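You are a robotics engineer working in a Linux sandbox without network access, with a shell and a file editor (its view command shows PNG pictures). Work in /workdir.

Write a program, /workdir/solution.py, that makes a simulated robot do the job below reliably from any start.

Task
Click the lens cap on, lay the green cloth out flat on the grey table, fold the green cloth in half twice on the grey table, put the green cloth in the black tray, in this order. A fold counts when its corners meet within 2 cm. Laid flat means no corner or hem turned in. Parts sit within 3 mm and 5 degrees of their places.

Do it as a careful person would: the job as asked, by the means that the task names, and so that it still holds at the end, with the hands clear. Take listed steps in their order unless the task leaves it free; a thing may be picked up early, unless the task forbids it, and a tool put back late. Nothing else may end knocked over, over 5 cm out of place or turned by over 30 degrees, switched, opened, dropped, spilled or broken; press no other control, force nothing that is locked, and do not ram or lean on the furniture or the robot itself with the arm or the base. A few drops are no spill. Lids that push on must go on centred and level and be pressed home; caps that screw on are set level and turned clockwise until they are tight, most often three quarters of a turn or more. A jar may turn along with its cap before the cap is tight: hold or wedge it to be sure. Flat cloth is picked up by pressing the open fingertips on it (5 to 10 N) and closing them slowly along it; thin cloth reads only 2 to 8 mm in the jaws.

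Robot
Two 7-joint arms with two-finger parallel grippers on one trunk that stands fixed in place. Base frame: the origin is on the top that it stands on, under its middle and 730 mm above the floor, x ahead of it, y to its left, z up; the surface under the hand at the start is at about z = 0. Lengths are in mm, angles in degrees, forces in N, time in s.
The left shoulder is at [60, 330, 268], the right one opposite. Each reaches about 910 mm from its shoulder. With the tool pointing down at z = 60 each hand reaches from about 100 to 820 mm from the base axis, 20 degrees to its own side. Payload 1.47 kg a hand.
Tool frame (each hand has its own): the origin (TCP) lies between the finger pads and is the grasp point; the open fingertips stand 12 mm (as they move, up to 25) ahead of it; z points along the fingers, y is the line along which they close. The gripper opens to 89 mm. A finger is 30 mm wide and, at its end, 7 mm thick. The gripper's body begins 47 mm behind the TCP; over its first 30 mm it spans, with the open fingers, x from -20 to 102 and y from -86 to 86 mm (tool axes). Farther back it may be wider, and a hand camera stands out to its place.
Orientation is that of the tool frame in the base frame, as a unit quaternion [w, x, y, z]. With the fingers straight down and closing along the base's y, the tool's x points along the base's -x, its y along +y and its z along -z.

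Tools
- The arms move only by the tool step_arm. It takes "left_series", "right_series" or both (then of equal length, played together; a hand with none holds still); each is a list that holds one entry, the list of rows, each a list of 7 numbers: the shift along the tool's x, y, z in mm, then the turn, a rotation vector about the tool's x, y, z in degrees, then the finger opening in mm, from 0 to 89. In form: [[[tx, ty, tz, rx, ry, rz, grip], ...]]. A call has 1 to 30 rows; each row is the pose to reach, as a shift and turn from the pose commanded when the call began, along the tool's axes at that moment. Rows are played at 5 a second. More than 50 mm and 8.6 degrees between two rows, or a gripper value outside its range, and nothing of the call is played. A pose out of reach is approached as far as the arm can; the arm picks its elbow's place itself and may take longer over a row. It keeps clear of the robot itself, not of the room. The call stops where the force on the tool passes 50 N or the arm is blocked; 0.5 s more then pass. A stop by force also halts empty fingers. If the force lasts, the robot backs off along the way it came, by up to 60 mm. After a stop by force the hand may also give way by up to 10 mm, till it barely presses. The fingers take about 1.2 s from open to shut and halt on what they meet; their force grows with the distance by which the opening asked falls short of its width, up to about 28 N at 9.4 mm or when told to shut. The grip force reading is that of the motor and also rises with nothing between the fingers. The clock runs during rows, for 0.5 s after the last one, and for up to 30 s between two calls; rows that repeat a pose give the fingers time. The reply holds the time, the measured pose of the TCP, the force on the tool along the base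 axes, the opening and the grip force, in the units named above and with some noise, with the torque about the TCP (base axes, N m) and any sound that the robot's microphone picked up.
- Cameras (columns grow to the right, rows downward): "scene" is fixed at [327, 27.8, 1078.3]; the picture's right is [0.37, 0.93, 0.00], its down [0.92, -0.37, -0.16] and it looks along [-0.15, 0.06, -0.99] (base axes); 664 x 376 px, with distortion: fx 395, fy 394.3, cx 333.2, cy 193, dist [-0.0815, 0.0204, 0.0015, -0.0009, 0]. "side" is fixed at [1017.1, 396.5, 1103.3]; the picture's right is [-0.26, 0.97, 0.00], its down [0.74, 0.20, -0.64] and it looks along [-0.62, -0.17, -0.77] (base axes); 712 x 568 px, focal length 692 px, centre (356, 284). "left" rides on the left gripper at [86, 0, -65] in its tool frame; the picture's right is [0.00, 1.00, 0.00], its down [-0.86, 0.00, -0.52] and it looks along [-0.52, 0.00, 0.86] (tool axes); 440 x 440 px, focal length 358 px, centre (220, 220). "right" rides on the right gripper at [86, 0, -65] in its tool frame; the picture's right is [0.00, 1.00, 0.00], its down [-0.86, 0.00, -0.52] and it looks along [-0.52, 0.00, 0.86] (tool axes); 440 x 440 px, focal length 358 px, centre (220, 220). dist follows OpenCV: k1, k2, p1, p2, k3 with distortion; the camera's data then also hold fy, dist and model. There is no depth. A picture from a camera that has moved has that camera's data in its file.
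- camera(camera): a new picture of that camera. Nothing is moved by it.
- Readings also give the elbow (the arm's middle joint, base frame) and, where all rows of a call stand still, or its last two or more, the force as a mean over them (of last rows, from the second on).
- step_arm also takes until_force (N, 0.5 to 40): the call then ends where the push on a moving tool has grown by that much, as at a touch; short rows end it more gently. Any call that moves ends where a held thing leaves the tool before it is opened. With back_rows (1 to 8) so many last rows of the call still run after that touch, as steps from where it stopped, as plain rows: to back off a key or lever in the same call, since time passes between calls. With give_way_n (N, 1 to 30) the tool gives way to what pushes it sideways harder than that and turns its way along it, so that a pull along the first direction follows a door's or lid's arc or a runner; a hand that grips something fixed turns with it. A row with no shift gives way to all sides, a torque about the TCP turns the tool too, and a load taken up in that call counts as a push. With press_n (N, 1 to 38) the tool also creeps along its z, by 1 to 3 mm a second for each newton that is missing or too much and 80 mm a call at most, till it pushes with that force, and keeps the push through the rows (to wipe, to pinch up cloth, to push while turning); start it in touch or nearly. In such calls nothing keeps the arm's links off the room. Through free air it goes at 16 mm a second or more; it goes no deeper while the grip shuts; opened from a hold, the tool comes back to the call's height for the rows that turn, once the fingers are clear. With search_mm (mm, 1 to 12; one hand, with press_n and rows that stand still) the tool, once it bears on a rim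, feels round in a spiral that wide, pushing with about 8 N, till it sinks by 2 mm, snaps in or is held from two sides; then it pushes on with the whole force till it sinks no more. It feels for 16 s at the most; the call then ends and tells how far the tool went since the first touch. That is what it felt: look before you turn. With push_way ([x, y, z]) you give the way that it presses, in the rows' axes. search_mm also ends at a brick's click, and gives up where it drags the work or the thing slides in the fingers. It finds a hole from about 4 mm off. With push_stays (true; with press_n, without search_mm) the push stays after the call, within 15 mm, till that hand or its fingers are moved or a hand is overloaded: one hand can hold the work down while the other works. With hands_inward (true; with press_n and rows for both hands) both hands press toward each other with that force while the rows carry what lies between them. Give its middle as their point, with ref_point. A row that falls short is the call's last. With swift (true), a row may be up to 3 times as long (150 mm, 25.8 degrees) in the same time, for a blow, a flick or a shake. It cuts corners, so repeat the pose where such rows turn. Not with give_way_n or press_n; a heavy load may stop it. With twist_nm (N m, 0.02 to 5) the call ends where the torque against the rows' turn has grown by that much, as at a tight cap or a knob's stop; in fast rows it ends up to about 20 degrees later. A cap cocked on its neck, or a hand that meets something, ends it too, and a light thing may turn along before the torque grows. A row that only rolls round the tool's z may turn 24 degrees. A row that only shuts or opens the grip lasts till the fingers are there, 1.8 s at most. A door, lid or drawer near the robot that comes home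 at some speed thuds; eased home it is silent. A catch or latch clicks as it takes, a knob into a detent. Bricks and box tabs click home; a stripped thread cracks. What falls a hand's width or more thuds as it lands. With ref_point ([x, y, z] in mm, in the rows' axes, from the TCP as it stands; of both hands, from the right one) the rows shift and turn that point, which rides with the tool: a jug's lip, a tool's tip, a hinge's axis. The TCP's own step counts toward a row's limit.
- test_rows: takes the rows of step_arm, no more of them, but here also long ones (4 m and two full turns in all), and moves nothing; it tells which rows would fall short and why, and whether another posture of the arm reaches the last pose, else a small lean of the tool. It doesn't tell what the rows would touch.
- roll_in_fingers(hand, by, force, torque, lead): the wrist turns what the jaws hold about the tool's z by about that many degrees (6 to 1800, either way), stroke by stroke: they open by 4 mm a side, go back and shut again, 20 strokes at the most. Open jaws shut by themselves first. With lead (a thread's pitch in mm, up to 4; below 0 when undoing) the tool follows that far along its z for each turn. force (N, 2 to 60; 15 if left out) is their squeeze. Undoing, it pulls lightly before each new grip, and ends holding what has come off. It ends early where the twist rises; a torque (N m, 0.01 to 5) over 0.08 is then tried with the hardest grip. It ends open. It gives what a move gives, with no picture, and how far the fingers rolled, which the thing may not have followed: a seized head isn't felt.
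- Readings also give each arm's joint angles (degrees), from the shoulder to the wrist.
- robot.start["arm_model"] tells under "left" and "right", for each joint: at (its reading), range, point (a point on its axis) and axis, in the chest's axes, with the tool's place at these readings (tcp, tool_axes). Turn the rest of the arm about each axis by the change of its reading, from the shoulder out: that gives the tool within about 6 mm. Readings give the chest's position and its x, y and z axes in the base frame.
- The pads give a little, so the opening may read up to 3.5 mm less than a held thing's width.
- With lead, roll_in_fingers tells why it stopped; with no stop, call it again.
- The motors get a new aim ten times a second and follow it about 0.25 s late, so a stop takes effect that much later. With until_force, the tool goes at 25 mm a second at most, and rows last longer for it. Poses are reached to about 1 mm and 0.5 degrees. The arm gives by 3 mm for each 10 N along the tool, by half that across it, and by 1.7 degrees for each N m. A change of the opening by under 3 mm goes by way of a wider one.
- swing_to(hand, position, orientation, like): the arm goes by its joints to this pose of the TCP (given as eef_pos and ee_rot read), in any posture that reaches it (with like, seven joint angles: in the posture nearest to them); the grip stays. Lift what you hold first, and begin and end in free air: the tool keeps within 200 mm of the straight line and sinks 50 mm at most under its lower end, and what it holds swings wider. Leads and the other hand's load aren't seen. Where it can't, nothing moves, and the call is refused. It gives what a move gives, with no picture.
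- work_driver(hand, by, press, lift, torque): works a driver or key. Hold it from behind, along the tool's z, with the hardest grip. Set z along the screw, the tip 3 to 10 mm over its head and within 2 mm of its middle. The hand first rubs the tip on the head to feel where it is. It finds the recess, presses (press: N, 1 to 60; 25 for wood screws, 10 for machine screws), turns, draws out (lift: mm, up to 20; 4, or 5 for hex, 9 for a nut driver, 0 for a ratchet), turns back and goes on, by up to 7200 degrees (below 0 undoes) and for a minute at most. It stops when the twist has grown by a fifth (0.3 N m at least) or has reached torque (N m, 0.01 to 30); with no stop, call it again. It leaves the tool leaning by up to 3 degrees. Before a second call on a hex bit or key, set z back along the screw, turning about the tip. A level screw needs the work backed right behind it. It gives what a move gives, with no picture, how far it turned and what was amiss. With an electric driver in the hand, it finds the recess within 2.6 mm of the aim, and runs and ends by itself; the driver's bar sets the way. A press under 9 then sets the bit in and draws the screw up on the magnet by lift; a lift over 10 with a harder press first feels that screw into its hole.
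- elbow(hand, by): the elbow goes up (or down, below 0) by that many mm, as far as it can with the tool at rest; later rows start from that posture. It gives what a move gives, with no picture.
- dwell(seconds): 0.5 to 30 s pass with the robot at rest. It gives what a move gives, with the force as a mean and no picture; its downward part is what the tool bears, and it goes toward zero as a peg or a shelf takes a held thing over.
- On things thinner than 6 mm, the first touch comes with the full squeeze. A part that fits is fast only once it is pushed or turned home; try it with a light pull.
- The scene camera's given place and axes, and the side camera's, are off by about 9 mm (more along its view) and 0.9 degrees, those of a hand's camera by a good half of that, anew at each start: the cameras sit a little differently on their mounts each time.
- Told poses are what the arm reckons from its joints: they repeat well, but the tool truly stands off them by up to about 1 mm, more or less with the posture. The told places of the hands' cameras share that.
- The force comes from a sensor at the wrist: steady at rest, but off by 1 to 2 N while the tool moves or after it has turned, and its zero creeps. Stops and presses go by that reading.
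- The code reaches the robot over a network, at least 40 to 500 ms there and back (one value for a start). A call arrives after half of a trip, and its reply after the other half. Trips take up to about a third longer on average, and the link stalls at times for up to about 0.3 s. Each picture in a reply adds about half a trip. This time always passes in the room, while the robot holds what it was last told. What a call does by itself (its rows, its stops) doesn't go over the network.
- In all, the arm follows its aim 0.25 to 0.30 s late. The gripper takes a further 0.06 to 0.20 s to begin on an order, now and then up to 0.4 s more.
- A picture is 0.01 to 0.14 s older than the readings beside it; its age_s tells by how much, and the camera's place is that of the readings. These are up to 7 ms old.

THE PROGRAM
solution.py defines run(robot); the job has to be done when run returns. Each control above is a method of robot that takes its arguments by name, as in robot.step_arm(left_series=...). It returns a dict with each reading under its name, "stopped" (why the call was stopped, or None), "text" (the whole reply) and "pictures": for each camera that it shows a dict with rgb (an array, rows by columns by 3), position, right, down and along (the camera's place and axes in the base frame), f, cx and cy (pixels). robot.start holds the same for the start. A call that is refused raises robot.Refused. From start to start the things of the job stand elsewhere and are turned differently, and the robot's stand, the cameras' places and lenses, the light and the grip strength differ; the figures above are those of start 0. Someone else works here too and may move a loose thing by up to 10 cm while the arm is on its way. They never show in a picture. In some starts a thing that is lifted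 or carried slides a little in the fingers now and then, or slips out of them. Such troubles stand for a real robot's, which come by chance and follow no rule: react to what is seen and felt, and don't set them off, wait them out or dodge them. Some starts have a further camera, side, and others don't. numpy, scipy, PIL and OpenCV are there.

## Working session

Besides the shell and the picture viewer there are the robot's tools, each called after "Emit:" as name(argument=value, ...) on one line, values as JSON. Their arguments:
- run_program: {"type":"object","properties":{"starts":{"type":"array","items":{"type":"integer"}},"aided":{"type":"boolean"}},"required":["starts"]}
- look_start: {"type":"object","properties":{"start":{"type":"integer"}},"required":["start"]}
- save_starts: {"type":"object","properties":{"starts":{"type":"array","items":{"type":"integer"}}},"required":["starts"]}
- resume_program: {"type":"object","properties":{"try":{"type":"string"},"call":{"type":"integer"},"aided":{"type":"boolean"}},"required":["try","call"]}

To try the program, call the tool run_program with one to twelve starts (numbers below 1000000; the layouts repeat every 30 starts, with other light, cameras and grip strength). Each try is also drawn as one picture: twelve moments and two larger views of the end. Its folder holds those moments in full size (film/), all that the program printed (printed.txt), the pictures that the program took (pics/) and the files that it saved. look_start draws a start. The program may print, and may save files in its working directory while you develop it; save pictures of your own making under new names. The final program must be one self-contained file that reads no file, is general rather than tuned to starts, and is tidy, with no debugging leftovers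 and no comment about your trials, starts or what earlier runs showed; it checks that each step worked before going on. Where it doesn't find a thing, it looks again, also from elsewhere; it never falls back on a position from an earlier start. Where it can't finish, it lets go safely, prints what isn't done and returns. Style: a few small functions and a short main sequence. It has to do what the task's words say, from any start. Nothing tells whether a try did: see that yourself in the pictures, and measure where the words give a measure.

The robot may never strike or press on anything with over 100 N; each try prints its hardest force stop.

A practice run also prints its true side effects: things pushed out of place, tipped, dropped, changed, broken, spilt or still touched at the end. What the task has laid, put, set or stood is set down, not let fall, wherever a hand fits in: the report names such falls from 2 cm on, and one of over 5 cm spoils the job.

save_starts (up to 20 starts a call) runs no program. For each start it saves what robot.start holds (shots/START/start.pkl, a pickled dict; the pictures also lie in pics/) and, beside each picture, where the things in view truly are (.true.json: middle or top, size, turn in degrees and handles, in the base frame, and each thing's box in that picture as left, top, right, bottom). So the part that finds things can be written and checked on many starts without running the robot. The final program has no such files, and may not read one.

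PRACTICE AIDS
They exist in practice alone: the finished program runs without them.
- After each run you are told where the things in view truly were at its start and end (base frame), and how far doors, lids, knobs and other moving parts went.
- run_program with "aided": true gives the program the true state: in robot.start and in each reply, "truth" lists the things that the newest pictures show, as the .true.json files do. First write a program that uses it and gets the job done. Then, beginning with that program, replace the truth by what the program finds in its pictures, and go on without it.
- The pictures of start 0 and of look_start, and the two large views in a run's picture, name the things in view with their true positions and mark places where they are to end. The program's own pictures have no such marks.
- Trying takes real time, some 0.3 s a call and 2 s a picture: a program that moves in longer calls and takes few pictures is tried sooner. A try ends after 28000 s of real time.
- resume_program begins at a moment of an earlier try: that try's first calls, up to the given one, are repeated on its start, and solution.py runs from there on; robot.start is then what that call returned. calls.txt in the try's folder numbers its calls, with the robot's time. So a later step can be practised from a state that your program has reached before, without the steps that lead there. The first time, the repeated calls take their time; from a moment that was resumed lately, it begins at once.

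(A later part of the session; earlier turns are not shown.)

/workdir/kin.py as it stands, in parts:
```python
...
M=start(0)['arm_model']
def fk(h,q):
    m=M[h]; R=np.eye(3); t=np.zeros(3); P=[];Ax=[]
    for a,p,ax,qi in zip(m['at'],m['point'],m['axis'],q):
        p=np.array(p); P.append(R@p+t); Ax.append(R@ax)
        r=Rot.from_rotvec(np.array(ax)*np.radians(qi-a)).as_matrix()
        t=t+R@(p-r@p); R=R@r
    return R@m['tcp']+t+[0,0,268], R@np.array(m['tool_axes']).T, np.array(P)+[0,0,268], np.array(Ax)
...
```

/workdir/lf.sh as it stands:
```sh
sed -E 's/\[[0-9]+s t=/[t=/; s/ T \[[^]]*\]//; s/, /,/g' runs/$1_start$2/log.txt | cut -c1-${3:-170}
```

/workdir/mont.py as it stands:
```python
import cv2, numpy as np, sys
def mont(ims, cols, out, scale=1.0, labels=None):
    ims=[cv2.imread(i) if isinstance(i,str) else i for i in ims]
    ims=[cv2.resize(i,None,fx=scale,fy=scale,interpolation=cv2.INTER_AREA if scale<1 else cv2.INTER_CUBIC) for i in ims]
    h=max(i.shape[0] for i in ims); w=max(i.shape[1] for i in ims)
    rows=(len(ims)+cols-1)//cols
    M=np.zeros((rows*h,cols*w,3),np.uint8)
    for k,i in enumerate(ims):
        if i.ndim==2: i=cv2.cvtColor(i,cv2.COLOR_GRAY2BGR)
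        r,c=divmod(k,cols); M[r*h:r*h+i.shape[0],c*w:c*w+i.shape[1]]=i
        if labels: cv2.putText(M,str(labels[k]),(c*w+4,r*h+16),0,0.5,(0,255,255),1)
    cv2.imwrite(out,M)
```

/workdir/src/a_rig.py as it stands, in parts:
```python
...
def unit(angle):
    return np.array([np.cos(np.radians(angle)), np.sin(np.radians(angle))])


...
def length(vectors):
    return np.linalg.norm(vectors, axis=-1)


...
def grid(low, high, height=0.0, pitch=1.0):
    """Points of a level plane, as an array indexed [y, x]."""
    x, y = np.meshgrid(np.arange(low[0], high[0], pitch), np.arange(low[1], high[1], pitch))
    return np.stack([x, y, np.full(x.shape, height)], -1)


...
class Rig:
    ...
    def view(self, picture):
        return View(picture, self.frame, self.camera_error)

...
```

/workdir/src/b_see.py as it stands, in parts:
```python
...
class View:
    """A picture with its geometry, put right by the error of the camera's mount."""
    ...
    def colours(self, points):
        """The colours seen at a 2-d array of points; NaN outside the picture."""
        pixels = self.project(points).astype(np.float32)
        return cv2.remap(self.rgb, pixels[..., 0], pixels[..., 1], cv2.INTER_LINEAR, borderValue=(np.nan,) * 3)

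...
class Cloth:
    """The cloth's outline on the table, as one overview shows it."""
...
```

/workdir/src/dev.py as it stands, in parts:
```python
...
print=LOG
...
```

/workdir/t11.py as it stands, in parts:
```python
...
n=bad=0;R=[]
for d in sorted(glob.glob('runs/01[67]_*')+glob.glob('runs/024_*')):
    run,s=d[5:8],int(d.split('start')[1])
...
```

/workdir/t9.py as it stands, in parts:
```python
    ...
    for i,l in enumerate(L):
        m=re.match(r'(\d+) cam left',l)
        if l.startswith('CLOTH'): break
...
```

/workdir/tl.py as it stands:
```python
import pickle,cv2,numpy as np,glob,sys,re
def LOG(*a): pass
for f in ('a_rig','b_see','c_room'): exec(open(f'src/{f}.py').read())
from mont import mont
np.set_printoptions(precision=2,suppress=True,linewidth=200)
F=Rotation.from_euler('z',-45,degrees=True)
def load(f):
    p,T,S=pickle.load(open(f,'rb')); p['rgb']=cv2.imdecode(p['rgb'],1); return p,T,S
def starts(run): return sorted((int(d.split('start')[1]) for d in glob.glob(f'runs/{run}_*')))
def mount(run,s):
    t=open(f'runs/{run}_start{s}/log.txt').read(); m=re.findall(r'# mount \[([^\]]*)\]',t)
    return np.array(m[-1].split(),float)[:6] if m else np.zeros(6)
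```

```bash
cd /workdir && cat kin.py; for s in 4 24; do bash lf.sh 024 $s | grep -B7 "PEEK.*clamped" | grep -E "left|right" | head -6; done; bash lf.sh 024 6 | awk '/^196 /{p=1} /^240 /{exit} p' | cut -c1-150
```

```text
from dv import *
from scipy.spatial.transform import Rotation as Rot
np.set_printoptions(precision=2, suppress=True, linewidth=200)
M=start(0)['arm_model']
def fk(h,q):
    m=M[h]; R=np.eye(3); t=np.zeros(3); P=[];Ax=[]
    for a,p,ax,qi in zip(m['at'],m['point'],m['axis'],q):
        p=np.array(p); P.append(R@p+t); Ax.append(R@ax)
        r=Rot.from_rotvec(np.array(ax)*np.radians(qi-a)).as_matrix()
        t=t+R@(p-r@p); R=R@r
    return R@m['tcp']+t+[0,0,268], R@np.array(m['tool_axes']).T, np.array(P)+[0,0,268], np.array(Ax)
if __name__=='__main__':
    for h in M: print(*fk(h,[0,0,0,180,0,90,0]),sep='\n')
127 [t=236.1] left [594.4,-340.7,55.3] F [-0.4,-0.7,0.1] gap 75.5 0.1 q [28,56,-9,62,-17,80,68] E [364,-67,387] 
127 [t=236.1] right [302.9,-338.4,55.7] F [0.4,-0.1,-0.1] gap 75.5 0.1 q [12,26,18,115,22,49,-32] E [-36,-358,508] 
128 [t=237.5] left [597.3,-311.9,6.2] F [-0.6,-0.4,0.0] gap 75.5 0.0 q [27,55,-9,73,-18,71,71] E [367,-64,392] 
128 [t=237.5] right [304.8,-310.6,5.7] F [0.2,0.1,0.1] gap 75.5 0.0 q [14,32,19,117,23,41,-32] E [-11,-362,489] 
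129 [t=241.2] left [596.6,-338.5,24.3] F [5.0,-14.5,-3.2] gap 4.5 17.4 q [28,58,-9,64,-17,76,70] E [367,-70,378] 
129 [t=241.2] right [303.5,-332.2,26.9] F [0.4,-0.3,-0.2] gap 1.5 28.4 q [12,30,19,116,23,45,-33] E [-23,-364,498] 
185 [t=347.8] left [638.8,-341.7,56.3] F [0.2,0.2,0.1] gap 76.3 0.0 q [26,63,-13,51,-14,83,62] E [380,-74,355] 
185 [t=347.8] right [346.6,-336.6,56.9] F [0.6,-0.1,0.0] gap 76.0 0.0 q [11,33,21,106,17,51,-26] E [-13,-371,487] 
186 [t=349.0] left [638.9,-314.1,5.0] F [-0.1,-0.1,0.1] gap 76.3 0.1 q [26,60,-13,66,-15,71,64] E [378,-69,372] 
186 [t=349.0] right [347.5,-308.7,5.5] F [0.5,0.5,0.2] gap 76.0 0.1 q [14,39,22,107,18,43,-26] E [8,-374,467] 
187 [t=352.0] left [636.3,-337.3,24.1] F [-1.4,-5.4,-0.1] gap 8.0 28.2 q [26,63,-13,56,-13,78,64] E [380,-74,354] 
187 [t=352.0] right [347.0,-329.7,26.6] F [-0.4,-1.3,0.4] gap 2.0 27.7 q [12,36,21,106,17,47,-27] E [-1,-376,474] 
196 cam left
CLOTH 196 t=361 fold-edge sp 0.53 | ([[360,-37,3],[342,-35,1],[340,-349,-1],[359,-348,-2]],0.51,15.0) [18,19,311,313,313,314]
# edge [-0.4  0.5] 0.6
197 [t=365.5] left [504.0,-346.8,55.5] F [-0.2,0.8,-0.4] gap 76.0 0.1 q [26,65,-10,45,8,100,64] E [378,-78,347] 
197 [t=365.5] right [347.2,-338.8,57.0] F [0.5,0.4,-0.1] gap 75.6 0.1 q [9,27,24,118,32,34,-36] E [-36,-364,506] 
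198 [t=366.7] left [505.8,-320.0,5.0] F [0.0,0.4,0.0] gap 76.0 0.0 q [27,60,-10,62,8,88,62] E [372,-72,370] 
198 [t=366.7] right [349.0,-312.0,5.1] F [0.3,0.1,0.0] gap 75.6 0.0 q [11,34,25,118,33,26,-38] E [-8,-372,483] 
199 [t=369.7] left [505.0,-340.5,27.2] F [0.2,1.1,0.0] gap 3.6 11.9 q [26,64,-10,51,8,94,64] E [376,-76,351] 
199 [t=369.7] right [345.6,-340.4,24.1] F [-1.9,-9.1,0.2] gap 2.3 27.3 q [9,31,23,118,32,29,-37] E [-21,-372,493] 
200 cam side
PEEK 200 clamped ([[370,-47,3],[352,-45,1],[345,-341,25],[361,-342,26]],0.49,27.0) max 298
# gaps 3.6 2.3
201 [t=375.6] left [504.7,-68.8,34.1] F [0.4,-0.5,0.1] gap 3.6 11.9 q [17,2,-20,154,48,30,-3] E [320,147,559] 
201 [t=375.6] right [347.4,-62.6,40.1] F [0.2,-0.2,0.2] gap 2.1 27.9 q [68,34,5,104,-35,44,51] E [-1,-191,482] 
202 cam side
PEEK 202 down ([[368,-40,3],[351,-38,1],[346,-62,41],[364,-62,41]],0.27,41.0) max 49
203 [t=378.0] left [504.5,-45.0,79.5] F [0.0,0.0,-0.4] gap 30.0 0.1 q [12,-11,-21,157,31,36,9] E [287,208,565] 
203 [t=378.0] right [346.5,-38.5,84.8] F [0.1,-0.5,-0.2] gap 30.0 0.0 q [69,31,7,101,-33,50,49] E [-15,-190,492] 
204 [t=379.2] left [504.8,-45.0,149.7] F [0.2,-0.2,-0.2] gap 30.0 0.2 q [7,-23,-18,154,20,48,21] E [248,253,558] 
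204 [t=379.2] right [347.2,-39.2,150.9] F [0.6,-0.1,0.1] gap 30.0 0.0 q [68,26,9,98,-30,58,44] E [-35,-201,510] 
205 [t=381.3] right [42.5,-509.0,300.0] F [0.4,0.3,0.1] gap 30.0 0.0 q [0,-29,0,132,0,77,0] E [-260,-207,549] {'hand': 'right'}
206 [t=383.0] left [434.1,-115.9,450.5] F [0.4,0.3,0.0] gap 30.0 0.0 q [36,-37,-15,117,-2,81,-22] E [269,329,532] {'hand': 'left'}
207 [t=384.6] left [434.2,-116.1,450.1] F [0.1,0.1,-0.2] gap 88.8 0.1 q [36,-37,-15,117,-2,81,-22] E [269,328,532] 
208 cam left
CLOTH 208 t=385 fold2 sp 0.27 | ([[368,-40,3],[351,-38,1],[341,-47,1],[360,-42,6]],0.27,26.0) [9,11,13,17,20,28]
# rect [157,158,166,172] 8 6
# CHECK FAILS the second fold is not even
# edge [-58.7 232.4] 89.7
209 [t=387.1] left [415.9,-103.7,133.9] F [0.4,0.3,-0.6] gap 83.6 0.1 q [46,-22,-26,153,-13,48,-59] E [300,257,557] 
210 [t=388.6] left [414.9,-104.5,37.1] F [0.1,0.1,0.0] gap 80.0 0.0 q [49,-3,-30,158,-4,24,-66] E [301,160,563] 
211 [t=390.3] left [415.5,-104.9,22.9] F [0.2,-0.1,0.1] gap 80.0 0.0 q [50,0,-30,158,0,21,-70] E [298,142,561] {'press_n': 7}
212 [t=394.5] left [391.0,-281.1,18.9] F [0.1,2.6,7.4] gap 81.3 3.0 q [59,26,-27,124,21,34,17] E [259,18,510] {'press_n': 7}
213 [t=395.6] left [392.3,-285.5,61.4] F [1.1,-0.9,2.9] gap 80.0 0.5 q [60,20,-29,124,16,38,20] E [263,44,526] 
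213  >> stopped in row 3 (left hand): the held thing left the tool; the commanded pose is now the measured one
214 [t=397.5] left [434.4,-115.9,450.8] F [-0.2,0.1,0.4] gap 80.0 0.0 q [37,-37,-16,117,-2,81,-22] E [270,330,532] {'hand': 'left'}
215 cam left
CLOTH 215 t=398 fold-edge sp 0.28 | ([[323,-320,3],[320,-338,0],[329,-349,-2],[325,-330,6]],0.27,24.0) [11,11,14,18,21,30]
# edge [-5.7 -3.2] 5.8
216 [t=400.8] left [393.6,-280.2,133.5] F [0.0,0.6,-0.2] gap 80.0 0.1 q [33,10,-2,121,0,49,26] E [299,91,547] 
217 [t=402.2] left [392.9,-282.8,36.6] F [-0.2,0.4,0.2] gap 80.0 0.0 q [33,21,-2,124,1,34,26] E [310,40,522] 
218 [t=403.8] left [392.5,-282.6,21.9] F [0.1,0.8,0.0] gap 80.0 0.1 q [33,23,-2,125,1,32,26] E [312,32,517] {'press_n': 7}
219 [t=404.6] left [391.2,-281.1,20.3] F [-0.4,0.4,2.2] gap 80.4 0.7 q [33,23,-2,125,2,32,30] E [311,32,517] {'press_n': 7}
220 [t=406.0] left [391.3,-280.7,148.6] F [-0.1,0.6,-0.2] gap 80.0 0.1 q [34,8,-2,121,1,51,31] E [297,99,550] 
221 [t=408.6] left [434.0,-116.0,450.8] F [0.1,0.1,-0.1] gap 80.0 0.0 q [36,-37,-15,117,-2,81,-22] E [269,328,532] {'hand': 'left'}
222 cam left
CLOTH 222 t=409 fold-edge sp 0.28 | ([[325,-323,3],[322,-341,-1],[332,-351,-3],[327,-332,6]],0.28,24.0) [10,12,14,19,22,29]
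# edge [-2.1 -1.9] 2.5
223 [t=411.0] left [334.6,-116.8,570.7] F [0.3,0.3,-0.1] gap 80.0 0.1 q [34,-30,-2,91,3,100,-11] E [258,290,548] {'hand': 'left'}
224 cam left
# tray [ 122.9 -240.1    0. ] 0.53
225 [t=416.6] left [478.8,-349.1,57.9] F [-0.3,0.7,-0.4] gap 76.0 0.0 q [24,60,-1,52,2,96,69] E [376,-71,367] 
225 [t=416.6] right [328.5,-343.2,55.9] F [0.7,0.4,-0.1] gap 76.0 0.0 q [10,25,21,121,35,35,-41] E [-43,-357,514] 
226 [t=418.6] left [479.8,-321.2,3.7] F [-0.2,1.1,-0.1] gap 76.4 0.3 q [24,57,-2,67,2,85,68] E [376,-65,383] 
226 [t=418.6] right [329.7,-317.4,5.1] F [0.4,0.4,0.4] gap 76.0 0.0 q [12,32,23,122,37,27,-43] E [-16,-366,492] 
227 [t=421.6] left [479.7,-341.7,28.2] F [0.2,2.2,3.7] gap 5.2 27.5 q [24,60,-2,57,2,91,69] E [376,-71,368] 
227 [t=421.6] right [329.4,-335.7,28.2] F [0.9,0.8,3.0] gap 3.6 28.1 q [10,28,22,122,36,30,-42] E [-30,-363,503] 
228 cam side
PEEK 228 clamped ([[327,-323,6],[326,-332,18],[339,-332,20],[331,-330,16]],0.25,34.0) max 21
# gaps 5.2 3.6
229 [t=424.8] left [479.2,-221.0,196.6] F [0.0,0.4,-0.4] gap 3.6 27.9 q [15,5,-1,116,11,66,52] E [315,125,556] 
229 [t=424.8] right [329.2,-216.5,198.2] F [0.5,0.6,0.5] gap 3.1 27.8 q [36,4,16,120,-4,44,12] E [-117,-272,556] 
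230 [t=427.8] left [229.8,-164.0,200.4] F [0.1,0.5,-0.3] gap 3.6 27.7 q [29,-21,16,142,21,60,78] E [246,242,560] 
230 [t=427.8] right [78.9,-164.5,198.5] F [0.6,0.3,0.2] gap 3.1 27.5 q [51,-47,19,162,13,53,13] E [-373,-276,503] 
231 cam side
PEEK 231 hung ([[76,-164,170],[76,-165,188],[89,-165,189],[81,-164,185]],0.07,207.0) max 23
232 [t=432.0] left [231.7,-286.0,39.1] F [0.7,1.8,6.1] gap 4.4 28.3 q [33,26,14,117,8,48,86] E [300,20,510] 
232 [t=432.0] right [81.5,-285.8,37.6] F [0.4,0.4,2.7] gap 3.1 27.7 q [60,-18,-20,176,28,10,-31] E [-226,-304,562] 
233 cam side
PEEK 233 laid ([[79,-280,12],[78,-285,27],[92,-284,29],[83,-283,24]],0.22,46.0) max 22
234 [t=434.3] left [231.3,-308.7,81.7] F [0.0,0.7,-0.5] gap 30.4 0.1 q [33,24,14,110,8,56,87] E [298,25,514] 
234 [t=434.3] right [80.1,-310.1,81.9] F [0.6,0.6,0.1] gap 30.0 0.1 q [42,-31,-12,175,14,26,-26] E [-297,-281,546] 
235 [t=435.3] left [231.2,-307.7,149.4] F [0.1,0.4,-0.4] gap 30.4 0.1 q [32,18,14,107,9,65,88] E [294,52,531] 
235 [t=435.3] right [80.3,-309.6,150.3] F [0.6,0.6,0.5] gap 30.0 0.0 q [37,-45,-8,170,10,45,-20] E [-359,-258,513] 
236 [t=436.9] right [43.0,-510.0,300.2] F [0.0,0.0,0.6] gap 30.0 0.1 q [0,-29,0,132,0,77,0] E [-259,-209,550] {'hand': 'right'}
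237 [t=439.6] left [333.5,-117.1,569.7] F [0.6,0.4,-0.5] gap 30.4 0.0 q [34,-30,-2,92,3,100,-11] E [258,292,547] {'hand': 'left'}
238 [t=441.3] left [333.3,-117.0,569.8] F [0.5,0.2,-0.1] gap 88.8 0.0 q [34,-30,-2,92,3,100,-11] E [259,291,548] 
239 cam left
CLOTH 239 t=441 tray sp 0.28 | ([[78,-286,8],[76,-312,5],[86,-308,7],[79,-293,12]],0.27,30.0) [8,11,17,20,23,26]
# rect [158,164,166,168] 7 6
# CHECK FAILS the cloth doesn't lie neatly in the tray
```

```bash
cd /workdir && cat > t10.py <<'E'
from kin import *
F=Rot.from_euler('z',-45,degrees=True)
for h,q in (('left',[-47,12,44,156,32,-9,9]),('right',[62,36,13,99,-28,57,47]),('left',[-34,9,36,153,54,-5,-9]),('left',[28,58,-10,58,-16,81,68]),('left',[26,65,-10,45,8,100,64]),('left',[26,65,-10,30,8,100,64]),('left',[26,65,-10,20,8,100,64]),('left',[17,2,-20,154,48,30,-3]),('right',[68,34,5,104,-35,44,51])):
    t,R,P,A=fk(h,q); print(h,F.apply(t).round(),F.apply(P).round().tolist(),np.linalg.norm(P[5]-P[1]).round())
print(M['left']['range'])
E
python3 t10.py; grep -h -B2 "blocked" runs/024_*/log.txt runs/017_*/log.txt | sed -E 's/\[[0-9]+s t=/[t=/; s/ T \[[^]]*\]//; s/, /,/g' | cut -c1-150
```

```text
left [606. -63.  35.] [[276.0, 191.0, 268.0], [276.0, 191.0, 268.0], [337.0, 193.0, 555.0], [375.0, 158.0, 547.0], [469.0, 15.0, 240.0], [469.0, 15.0, 240.0], [567.0, -19.0, 173.0]] 263.0
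right [320. -63.  42.] [[-191.0, -276.0, 268.0], [-191.0, -276.0, 268.0], [-26.0, -225.0, 505.0], [10.0, -202.0, 475.0], [264.0, -42.0, 293.0], [264.0, -42.0, 293.0], [318.0, -19.0, 185.0]] 512.0
left [601. -69.  43.] [[276.0, 191.0, 268.0], [276.0, 191.0, 268.0], [321.0, 182.0, 557.0], [356.0, 144.0, 551.0], [466.0, -12.0, 256.0], [466.0, -12.0, 256.0], [563.0, -26.0, 182.0]] 278.0
left [ 601. -350.   64.] [[276.0, 191.0, 268.0], [276.0, 191.0, 268.0], [348.0, -47.0, 423.0], [365.0, -70.0, 379.0], [506.0, -382.0, 302.0], [506.0, -382.0, 302.0], [560.0, -411.0, 195.0]] 619.0
left [ 504. -343.   51.] [[276.0, 191.0, 268.0], [276.0, 191.0, 268.0], [362.0, -60.0, 392.0], [378.0, -78.0, 345.0], [522.0, -395.0, 303.0], [522.0, -395.0, 303.0], [533.0, -411.0, 181.0]] 637.0
left [ 517. -409.  136.] [[276.0, 191.0, 268.0], [276.0, 191.0, 268.0], [362.0, -60.0, 392.0], [378.0, -78.0, 345.0], [508.0, -400.0, 394.0], [508.0, -400.0, 394.0], [530.0, -444.0, 281.0]] 648.0
left [ 520. -441.  200.] [[276.0, 191.0, 268.0], [276.0, 191.0, 268.0], [362.0, -60.0, 392.0], [378.0, -78.0, 345.0], [494.0, -391.0, 453.0], [494.0, -391.0, 453.0], [522.0, -453.0, 350.0]] 649.0
left [502. -67.  32.] [[276.0, 191.0, 268.0], [276.0, 191.0, 268.0], [281.0, 182.0, 561.0], [320.0, 147.0, 559.0], [478.0, 8.0, 278.0], [478.0, 8.0, 278.0], [533.0, -22.0, 172.0]] 273.0
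right [349. -62.  42.] [[-191.0, -276.0, 268.0], [-191.0, -276.0, 268.0], [-40.0, -212.0, 511.0], [-2.0, -191.0, 482.0], [249.0, -51.0, 280.0], [249.0, -51.0, 280.0], [316.0, -19.0, 182.0]] 494.0
[[-175.0, 175.0], [-116.0, 118.0], [-175.0, 175.0], [-3.0, 181.0], [-175.0, 175.0], [-95.0, 178.0], [-175.0, 175.0]]
149 [t=292.6] left [607.9,-46.6,64.3] F [-0.2,-0.2,-0.1] gap 29.7 0.0 q [-35,2,32,155,51,1,-5] E [322,154,560] 
149 [t=292.6] right [313.4,-48.8,60.9] F [0.2,0.2,0.7] gap 29.7 0.1 q [63,35,14,97,-27,62,47] E [6,-198,478] 
149  >> stopped in row 8 (left hand): the arm was blocked (arm near the other arm); the commanded pose is now the measured one
--
133 [t=276.0] left [598.8,-60.7,33.5] F [-0.1,-0.1,-0.1] gap 22.9 0.1 q [-49,11,44,158,24,-10,16] E [373,161,548] 
133 [t=276.0] right [313.2,-60.4,35.0] F [0.3,0.8,-0.6] gap 22.9 0.1 q [63,37,13,99,-28,58,47] E [12,-198,472] 
133  >> stopped in row 3 (left hand): the arm was blocked (arm near the other arm); the commanded pose is now the measured one
134 [t=277.6] left [600.8,-62.4,34.5] F [-0.2,0.2,0.0] gap 29.6 0.1 q [-49,13,49,155,47,-10,-4] E [378,158,546] 
134 [t=277.6] right [315.5,-59.3,37.9] F [1.1,1.1,0.7] gap 29.6 0.0 q [63,37,13,99,-28,58,47] E [11,-199,473] 
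134  >> stopped in row 2 (left hand): the arm was blocked (arm near the other arm); the commanded pose is now the measured one
--
182 [t=331.9] left [602.3,-62.6,34.2] F [0.4,-0.3,0.2] gap 14.7 0.0 q [-50,12,47,156,32,-9,9] E [377,162,547] 
182 [t=331.9] right [315.1,-60.2,34.5] F [0.0,0.1,0.3] gap 14.7 0.0 q [62,37,13,99,-28,58,47] E [13,-199,471] 
182  >> stopped in row 3 (left hand): the arm was blocked (arm near the other arm); the commanded pose is now the measured one
--
64 [t=91.3] left [225.3,4.7,289.8] F [-0.2,0.2,-0.3] gap 48.8 0.0 q [52,-48,11,143,-1,96,-16] E [290,372,504] 
64 [t=91.3] right [42.1,-509.3,299.9] F [-0.3,2.0,0.2] gap 88.9 0.0 q [-1,-29,0,132,0,77,0] E [-258,-206,549] 
64  >> the left upper arm leant on something,up to 44 N | stopped in row 6 (left hand): the arm was blocked (upper arm on something outside); the comm
```

```bash
cd /workdir && bash lf.sh 024 5 | grep -B12 -A6 "leant" | cut -c1-190; grep -h -o "E \[[0-9-]*, 3[4-9][0-9], [0-9]*\]" runs/024_*/log.txt | wc -l; grep -E "E \[[0-9-]*, 3[4-9][0-9], [0-9]*\]" runs/024_*/log.txt | sed -E 's/\[[0-9]+s t=/[t=/; s/ T \[[^]]*\]//; s/, /,/g; s/runs.024_//; s/log.txt//' | cut -c1-150
```

```text
187 cam left
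# tray [ 108.2 -243.1    3. ] 0.47
188 [t=392.6] left [433.3,-115.5,450.8] F [-0.2,-0.1,-0.7] gap 88.6 0.0 q [37,-37,-16,117,-2,81,-22] E [270,328,532] {'hand': 'left'}
189 cam left
# rect [306,308,314,314] 20 14
CLOTH 189 t=393 iron sp 0.99 | ([[320,-312,1],[636,-315,1],[634,-11,15],[344,-25,18]],0.97,18.0) 
190 [t=395.7] left [362.4,-29.8,133.0] F [-0.4,0.9,1.2] gap 4.3 0.1 q [43,-46,-21,169,-18,56,-54] E [288,366,508] 
191 [t=397.3] left [360.6,-30.7,37.6] F [-0.5,1.1,1.1] gap 4.3 0.0 q [43,-22,-26,175,-22,27,-54] E [297,259,557] 
192 [t=399.0] left [360.7,-30.8,31.0] F [-0.5,0.8,1.2] gap 4.3 0.1 q [44,-20,-27,175,-22,24,-54] E [298,248,559] {'press_n': 7}
193 [t=401.8] left [345.1,-14.9,23.9] F [-0.4,0.0,4.8] gap 52.6 0.5 q [42,-22,-25,179,-24,23,-51] E [294,259,557] {'press_n': 7}
194 [t=403.3] left [343.9,-13.5,128.5] F [-0.6,1.1,1.3] gap 51.8 0.2 q [43,-52,-19,173,-17,59,-52] E [285,392,487] 
195 [t=404.2] left [344.3,-12.8,148.1] F [-0.4,1.0,1.1] gap 51.8 0.1 q [43,-54,-18,170,-16,64,-52] E [286,399,481] 
195  >> the left upper arm leant on something,up to 41 N
196 [t=406.7] left [333.0,-116.7,571.0] F [-0.2,0.2,-0.6] gap 51.8 0.0 q [34,-30,-2,91,3,100,-11] E [259,290,548] {'hand': 'left'}
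196  >> the left upper arm leant on something,up to 41 N
197 [t=408.3] left [333.3,-116.7,570.7] F [-0.1,0.1,-0.6] gap 88.9 0.0 q [34,-30,-2,91,3,100,-11] E [260,291,548] 
198 cam left
# tray [ 108.2 -243.1    3. ] 0.47
199 [t=411.1] left [433.7,-115.5,451.1] F [-0.3,0.0,-0.2] gap 88.9 0.0 q [37,-37,-16,117,-2,81,-22] E [270,329,532] {'hand': 'left'}
200 cam left
# rect [309,311,312,314] 8 6
3
start5/:190 [t=395.7] left [362.4,-29.8,133.0] F [-0.4,0.9,1.2] gap 4.3 0.1 q [43,-46,-21,169,-18,56,-54] E [288,366,508] 
start5/:194 [t=403.3] left [343.9,-13.5,128.5] F [-0.6,1.1,1.3] gap 51.8 0.2 q [43,-52,-19,173,-17,59,-52] E [285,392,487] 
start5/:195 [t=404.2] left [344.3,-12.8,148.1] F [-0.4,1.0,1.1] gap 51.8 0.1 q [43,-54,-18,170,-16,64,-52] E [286,399,481] 
```

```bash
cd /workdir && cat > t10.py <<'E'
from tl import *
def find_table2(views, middle, pitch=3):
    points = grid(middle - 340, middle + 340, 0, pitch)
    points[..., :2] += np.random.default_rng(0).uniform(0, pitch, points[..., :2].shape)
    rgb = np.array([view.colours(points) for view in views])
    tint = np.log(rgb + 5) @ (-0.5, 1, -0.5)
    usable = (rgb.mean(-1) > 0.45 * np.nanmedian(rgb)) & (abs(tint) < 0.2) & (length(points[..., :2] - middle) < 339)
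    places = np.broadcast_to(points[..., :2], usable.shape + (2,))[usable] - middle
    tint = np.clip(tint[usable] - np.percentile(tint[usable], 30), 0, 0.06)
    angles, steps = np.arange(0, 360, 0.25), []
    for angle in angles:
        bins = (places @ unit(angle) + 340).astype(int)
        profile = np.bincount(bins, tint, 680) / (np.bincount(bins, None, 680) + 18)
        steps.append(ndimage.gaussian_filter1d(profile, 3, order=1))
    best, offsets = np.max(steps, 1), np.argmax(steps, 1) - 339.5 + middle @ unit(angles)
    end = np.argmax(np.minimum(best, np.roll(best, 360)) + 0.5 * (best + np.roll(best, 360)))
    return angles[end], 4 - offsets[end - 360], offsets[end] - 4
R=[]
for d in sorted(glob.glob('runs/02[45]_*')+glob.glob('runs/01[67]_*')):
    run,s=d[5:8],int(d.split('start')[1]); t=open(d+'/log.txt').read()
    ns=re.findall(r'(\d+) cam left',t[:t.index('# mount')])[-3:]
    vs=[View(load(f'{d}/p{int(n):03d}_left.pkl')[0],Rotation.identity(),mount(run,s)) for n in ns]
    m=Cloth(vs[1]).middle
    r=[]
    for f in (find_table,find_table2):
        y,e,n=f(vs,m); r+=[y,e+300*np.radians(y-45),e+600*np.radians(y-45),n+170*np.radians(y-45)]
    R.append(r); print(run,s,np.array(r))
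print(np.mean(R,0),np.std(R,0))
E
time python3 t10.py; python3 -c "
import json,glob
for f in sorted(glob.glob('shots/*/pics/*scene.true.json'))[:6]:
    d=json.load(open(f)); d=d if isinstance(d,list) else d.get('things',d)
    print([x for x in d if 'table' in x['name']])"
```

```text
016 10 [  44.5  -324.54 -327.15  657.12   45.   -324.93 -324.93  657.84]
016 12 [  44.5  -325.03 -327.64  656.62   44.75 -325.47 -326.78  657.25]
016 15 [  45.5  -325.86 -323.24  658.55   45.25 -324.49 -323.18  659.  ]
016 19 [  45.5  -326.68 -324.06  658.69   45.   -325.32 -325.32  658.  ]
016 20 [  44.5  -323.29 -325.91  654.48   44.75 -323.66 -324.97  655.06]
016 21 [  44.5  -324.95 -327.57  653.2    45.   -326.15 -326.15  654.88]
016 23 [  45.5  -327.18 -324.56  655.47   45.25 -326.79 -325.48  654.95]
016 26 [  45.5  -326.83 -324.21  655.19   45.25 -326.42 -325.11  655.58]
016 29 [  44.5  -325.28 -327.9   656.38   45.   -327.58 -327.58  657.11]
016 7 [  45.5  -325.52 -322.9   658.51   45.   -325.2  -325.2   657.02]
016 8 [  44.5  -325.21 -327.83  655.85   45.   -325.5  -325.5   656.53]
016 9 [  44.5  -324.43 -327.05  655.38   45.   -324.67 -324.67  655.07]
017 1 [  45.5  -325.84 -323.22  655.78   45.   -324.58 -324.58  655.  ]
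017 15 [  45.5  -325.96 -323.34  659.01   45.   -324.71 -324.71  658.42]
017 16 [  44.5  -325.93 -328.55  656.11   44.75 -326.32 -327.63  656.72]
017 19 [  45.5  -326.66 -324.04  658.62   45.   -325.3  -325.3   657.92]
017 2 [  45.5  -325.56 -322.94  657.03   45.   -324.23 -324.23  656.37]
017 24 [  45.5  -324.29 -321.68  657.04   45.   -324.14 -324.14  656.38]
017 25 [  45.5  -329.61 -326.99  657.     45.   -327.25 -327.25  656.3 ]
017 3 [  45.5  -325.87 -323.25  655.31   45.   -324.61 -324.61  655.67]
017 4 [  44.5  -324.18 -326.8   653.91   44.75 -324.57 -325.88  654.48]
017 5 [  44.5  -324.48 -327.1   656.9    44.75 -324.91 -326.22  657.53]
017 6 [  45.5  -327.52 -324.9   658.68   45.   -327.3  -327.3   658.  ]
017 7 [  45.5  -327.36 -324.74  658.77   45.25 -325.95 -324.64  657.28]
024 1 [  45.5  -325.88 -323.26  655.72   45.   -324.62 -324.62  654.94]
024 15 [  45.5  -325.78 -323.16  658.56   45.   -324.53 -324.53  657.96]
024 16 [  44.5  -324.78 -327.39  655.31   45.   -326.05 -326.05  657.03]
024 19 [  45.5  -326.59 -323.97  658.58   45.   -325.23 -325.23  657.89]
024 2 [  44.5  -324.03 -326.64  654.43   45.   -324.36 -324.36  656.13]
024 24 [  45.5  -324.46 -321.84  657.39   45.   -324.3  -324.3   656.73]
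024 25 [  45.5  -329.72 -327.11  657.39   45.   -327.36 -327.36  656.69]
024 3 [  45.5  -325.69 -323.07  655.78   45.   -324.42 -324.42  655.14]
024 4 [  44.5  -324.   -326.62  655.93   45.   -325.28 -325.28  655.56]
024 5 [  44.5  -324.42 -327.04  656.95   45.   -324.78 -324.78  657.7 ]
024 6 [  44.5  -325.67 -328.29  656.79   45.   -326.91 -326.91  657.52]
024 7 [  45.5  -327.56 -324.94  658.89   45.   -325.23 -325.23  657.4 ]
025 10 [  44.5  -324.35 -326.97  657.24   45.   -325.74 -325.74  657.95]
025 12 [  44.5  -325.21 -327.83  656.2    44.75 -324.65 -325.96  656.83]
025 15 [  45.5  -325.92 -323.3   658.95   45.   -324.67 -324.67  658.35]
025 2 [  45.5  -325.68 -323.06  656.8    45.   -324.36 -324.36  656.13]
025 20 [  44.5  -321.28 -323.89  654.28   44.75 -322.64 -323.95  654.86]
025 21 [  44.5  -325.14 -327.76  653.56   45.   -326.34 -326.34  655.24]
025 23 [  45.5  -327.47 -324.86  656.08   45.25 -327.08 -325.78  655.56]
025 26 [  45.5  -326.81 -324.19  655.26   45.   -325.48 -325.48  655.53]
025 3 [  45.5  -325.75 -323.14  655.56   45.   -324.49 -324.49  654.91]
025 7 [  45.5  -327.68 -325.06  658.56   45.25 -326.27 -324.96  658.07]
025 8 [  45.5  -326.76 -324.14  656.22   45.   -326.48 -326.48  656.59]
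025 9 [  44.5  -324.11 -326.73  653.85   45.   -324.35 -324.35  655.54]
[  45.08 -325.68 -325.25  656.54   44.99 -325.33 -325.35  656.55] [0.49 1.49 1.95 1.59 0.13 1.08 1.04 1.2 ]
[{'name': 'grey table', 'top': [-7.0, 35.0, 0.0], 'size': [1270.0, 710.0], 'yaw': 45.0}]
[{'name': 'grey table', 'top': [-7.0, 35.0, 0.0], 'size': [1270.0, 710.0], 'yaw': 45.0}]
[{'name': 'grey table', 'top': [-7.0, 35.0, 0.0], 'size': [1270.0, 710.0], 'yaw': 45.0}]
[{'name': 'grey table', 'top': [-7.0, 35.0, 0.0], 'size': [1270.0, 710.0], 'yaw': 45.0}]
[{'name': 'grey table', 'top': [-7.0, 35.0, 0.0], 'size': [1270.0, 710.0], 'yaw': 45.0}]
[{'name': 'grey table', 'top': [-7.0, 35.0, 0.0], 'size': [1270.0, 710.0], 'yaw': 45.0}]
real	0m48.673s
user	0m47.497s
sys	0m0.553s
```

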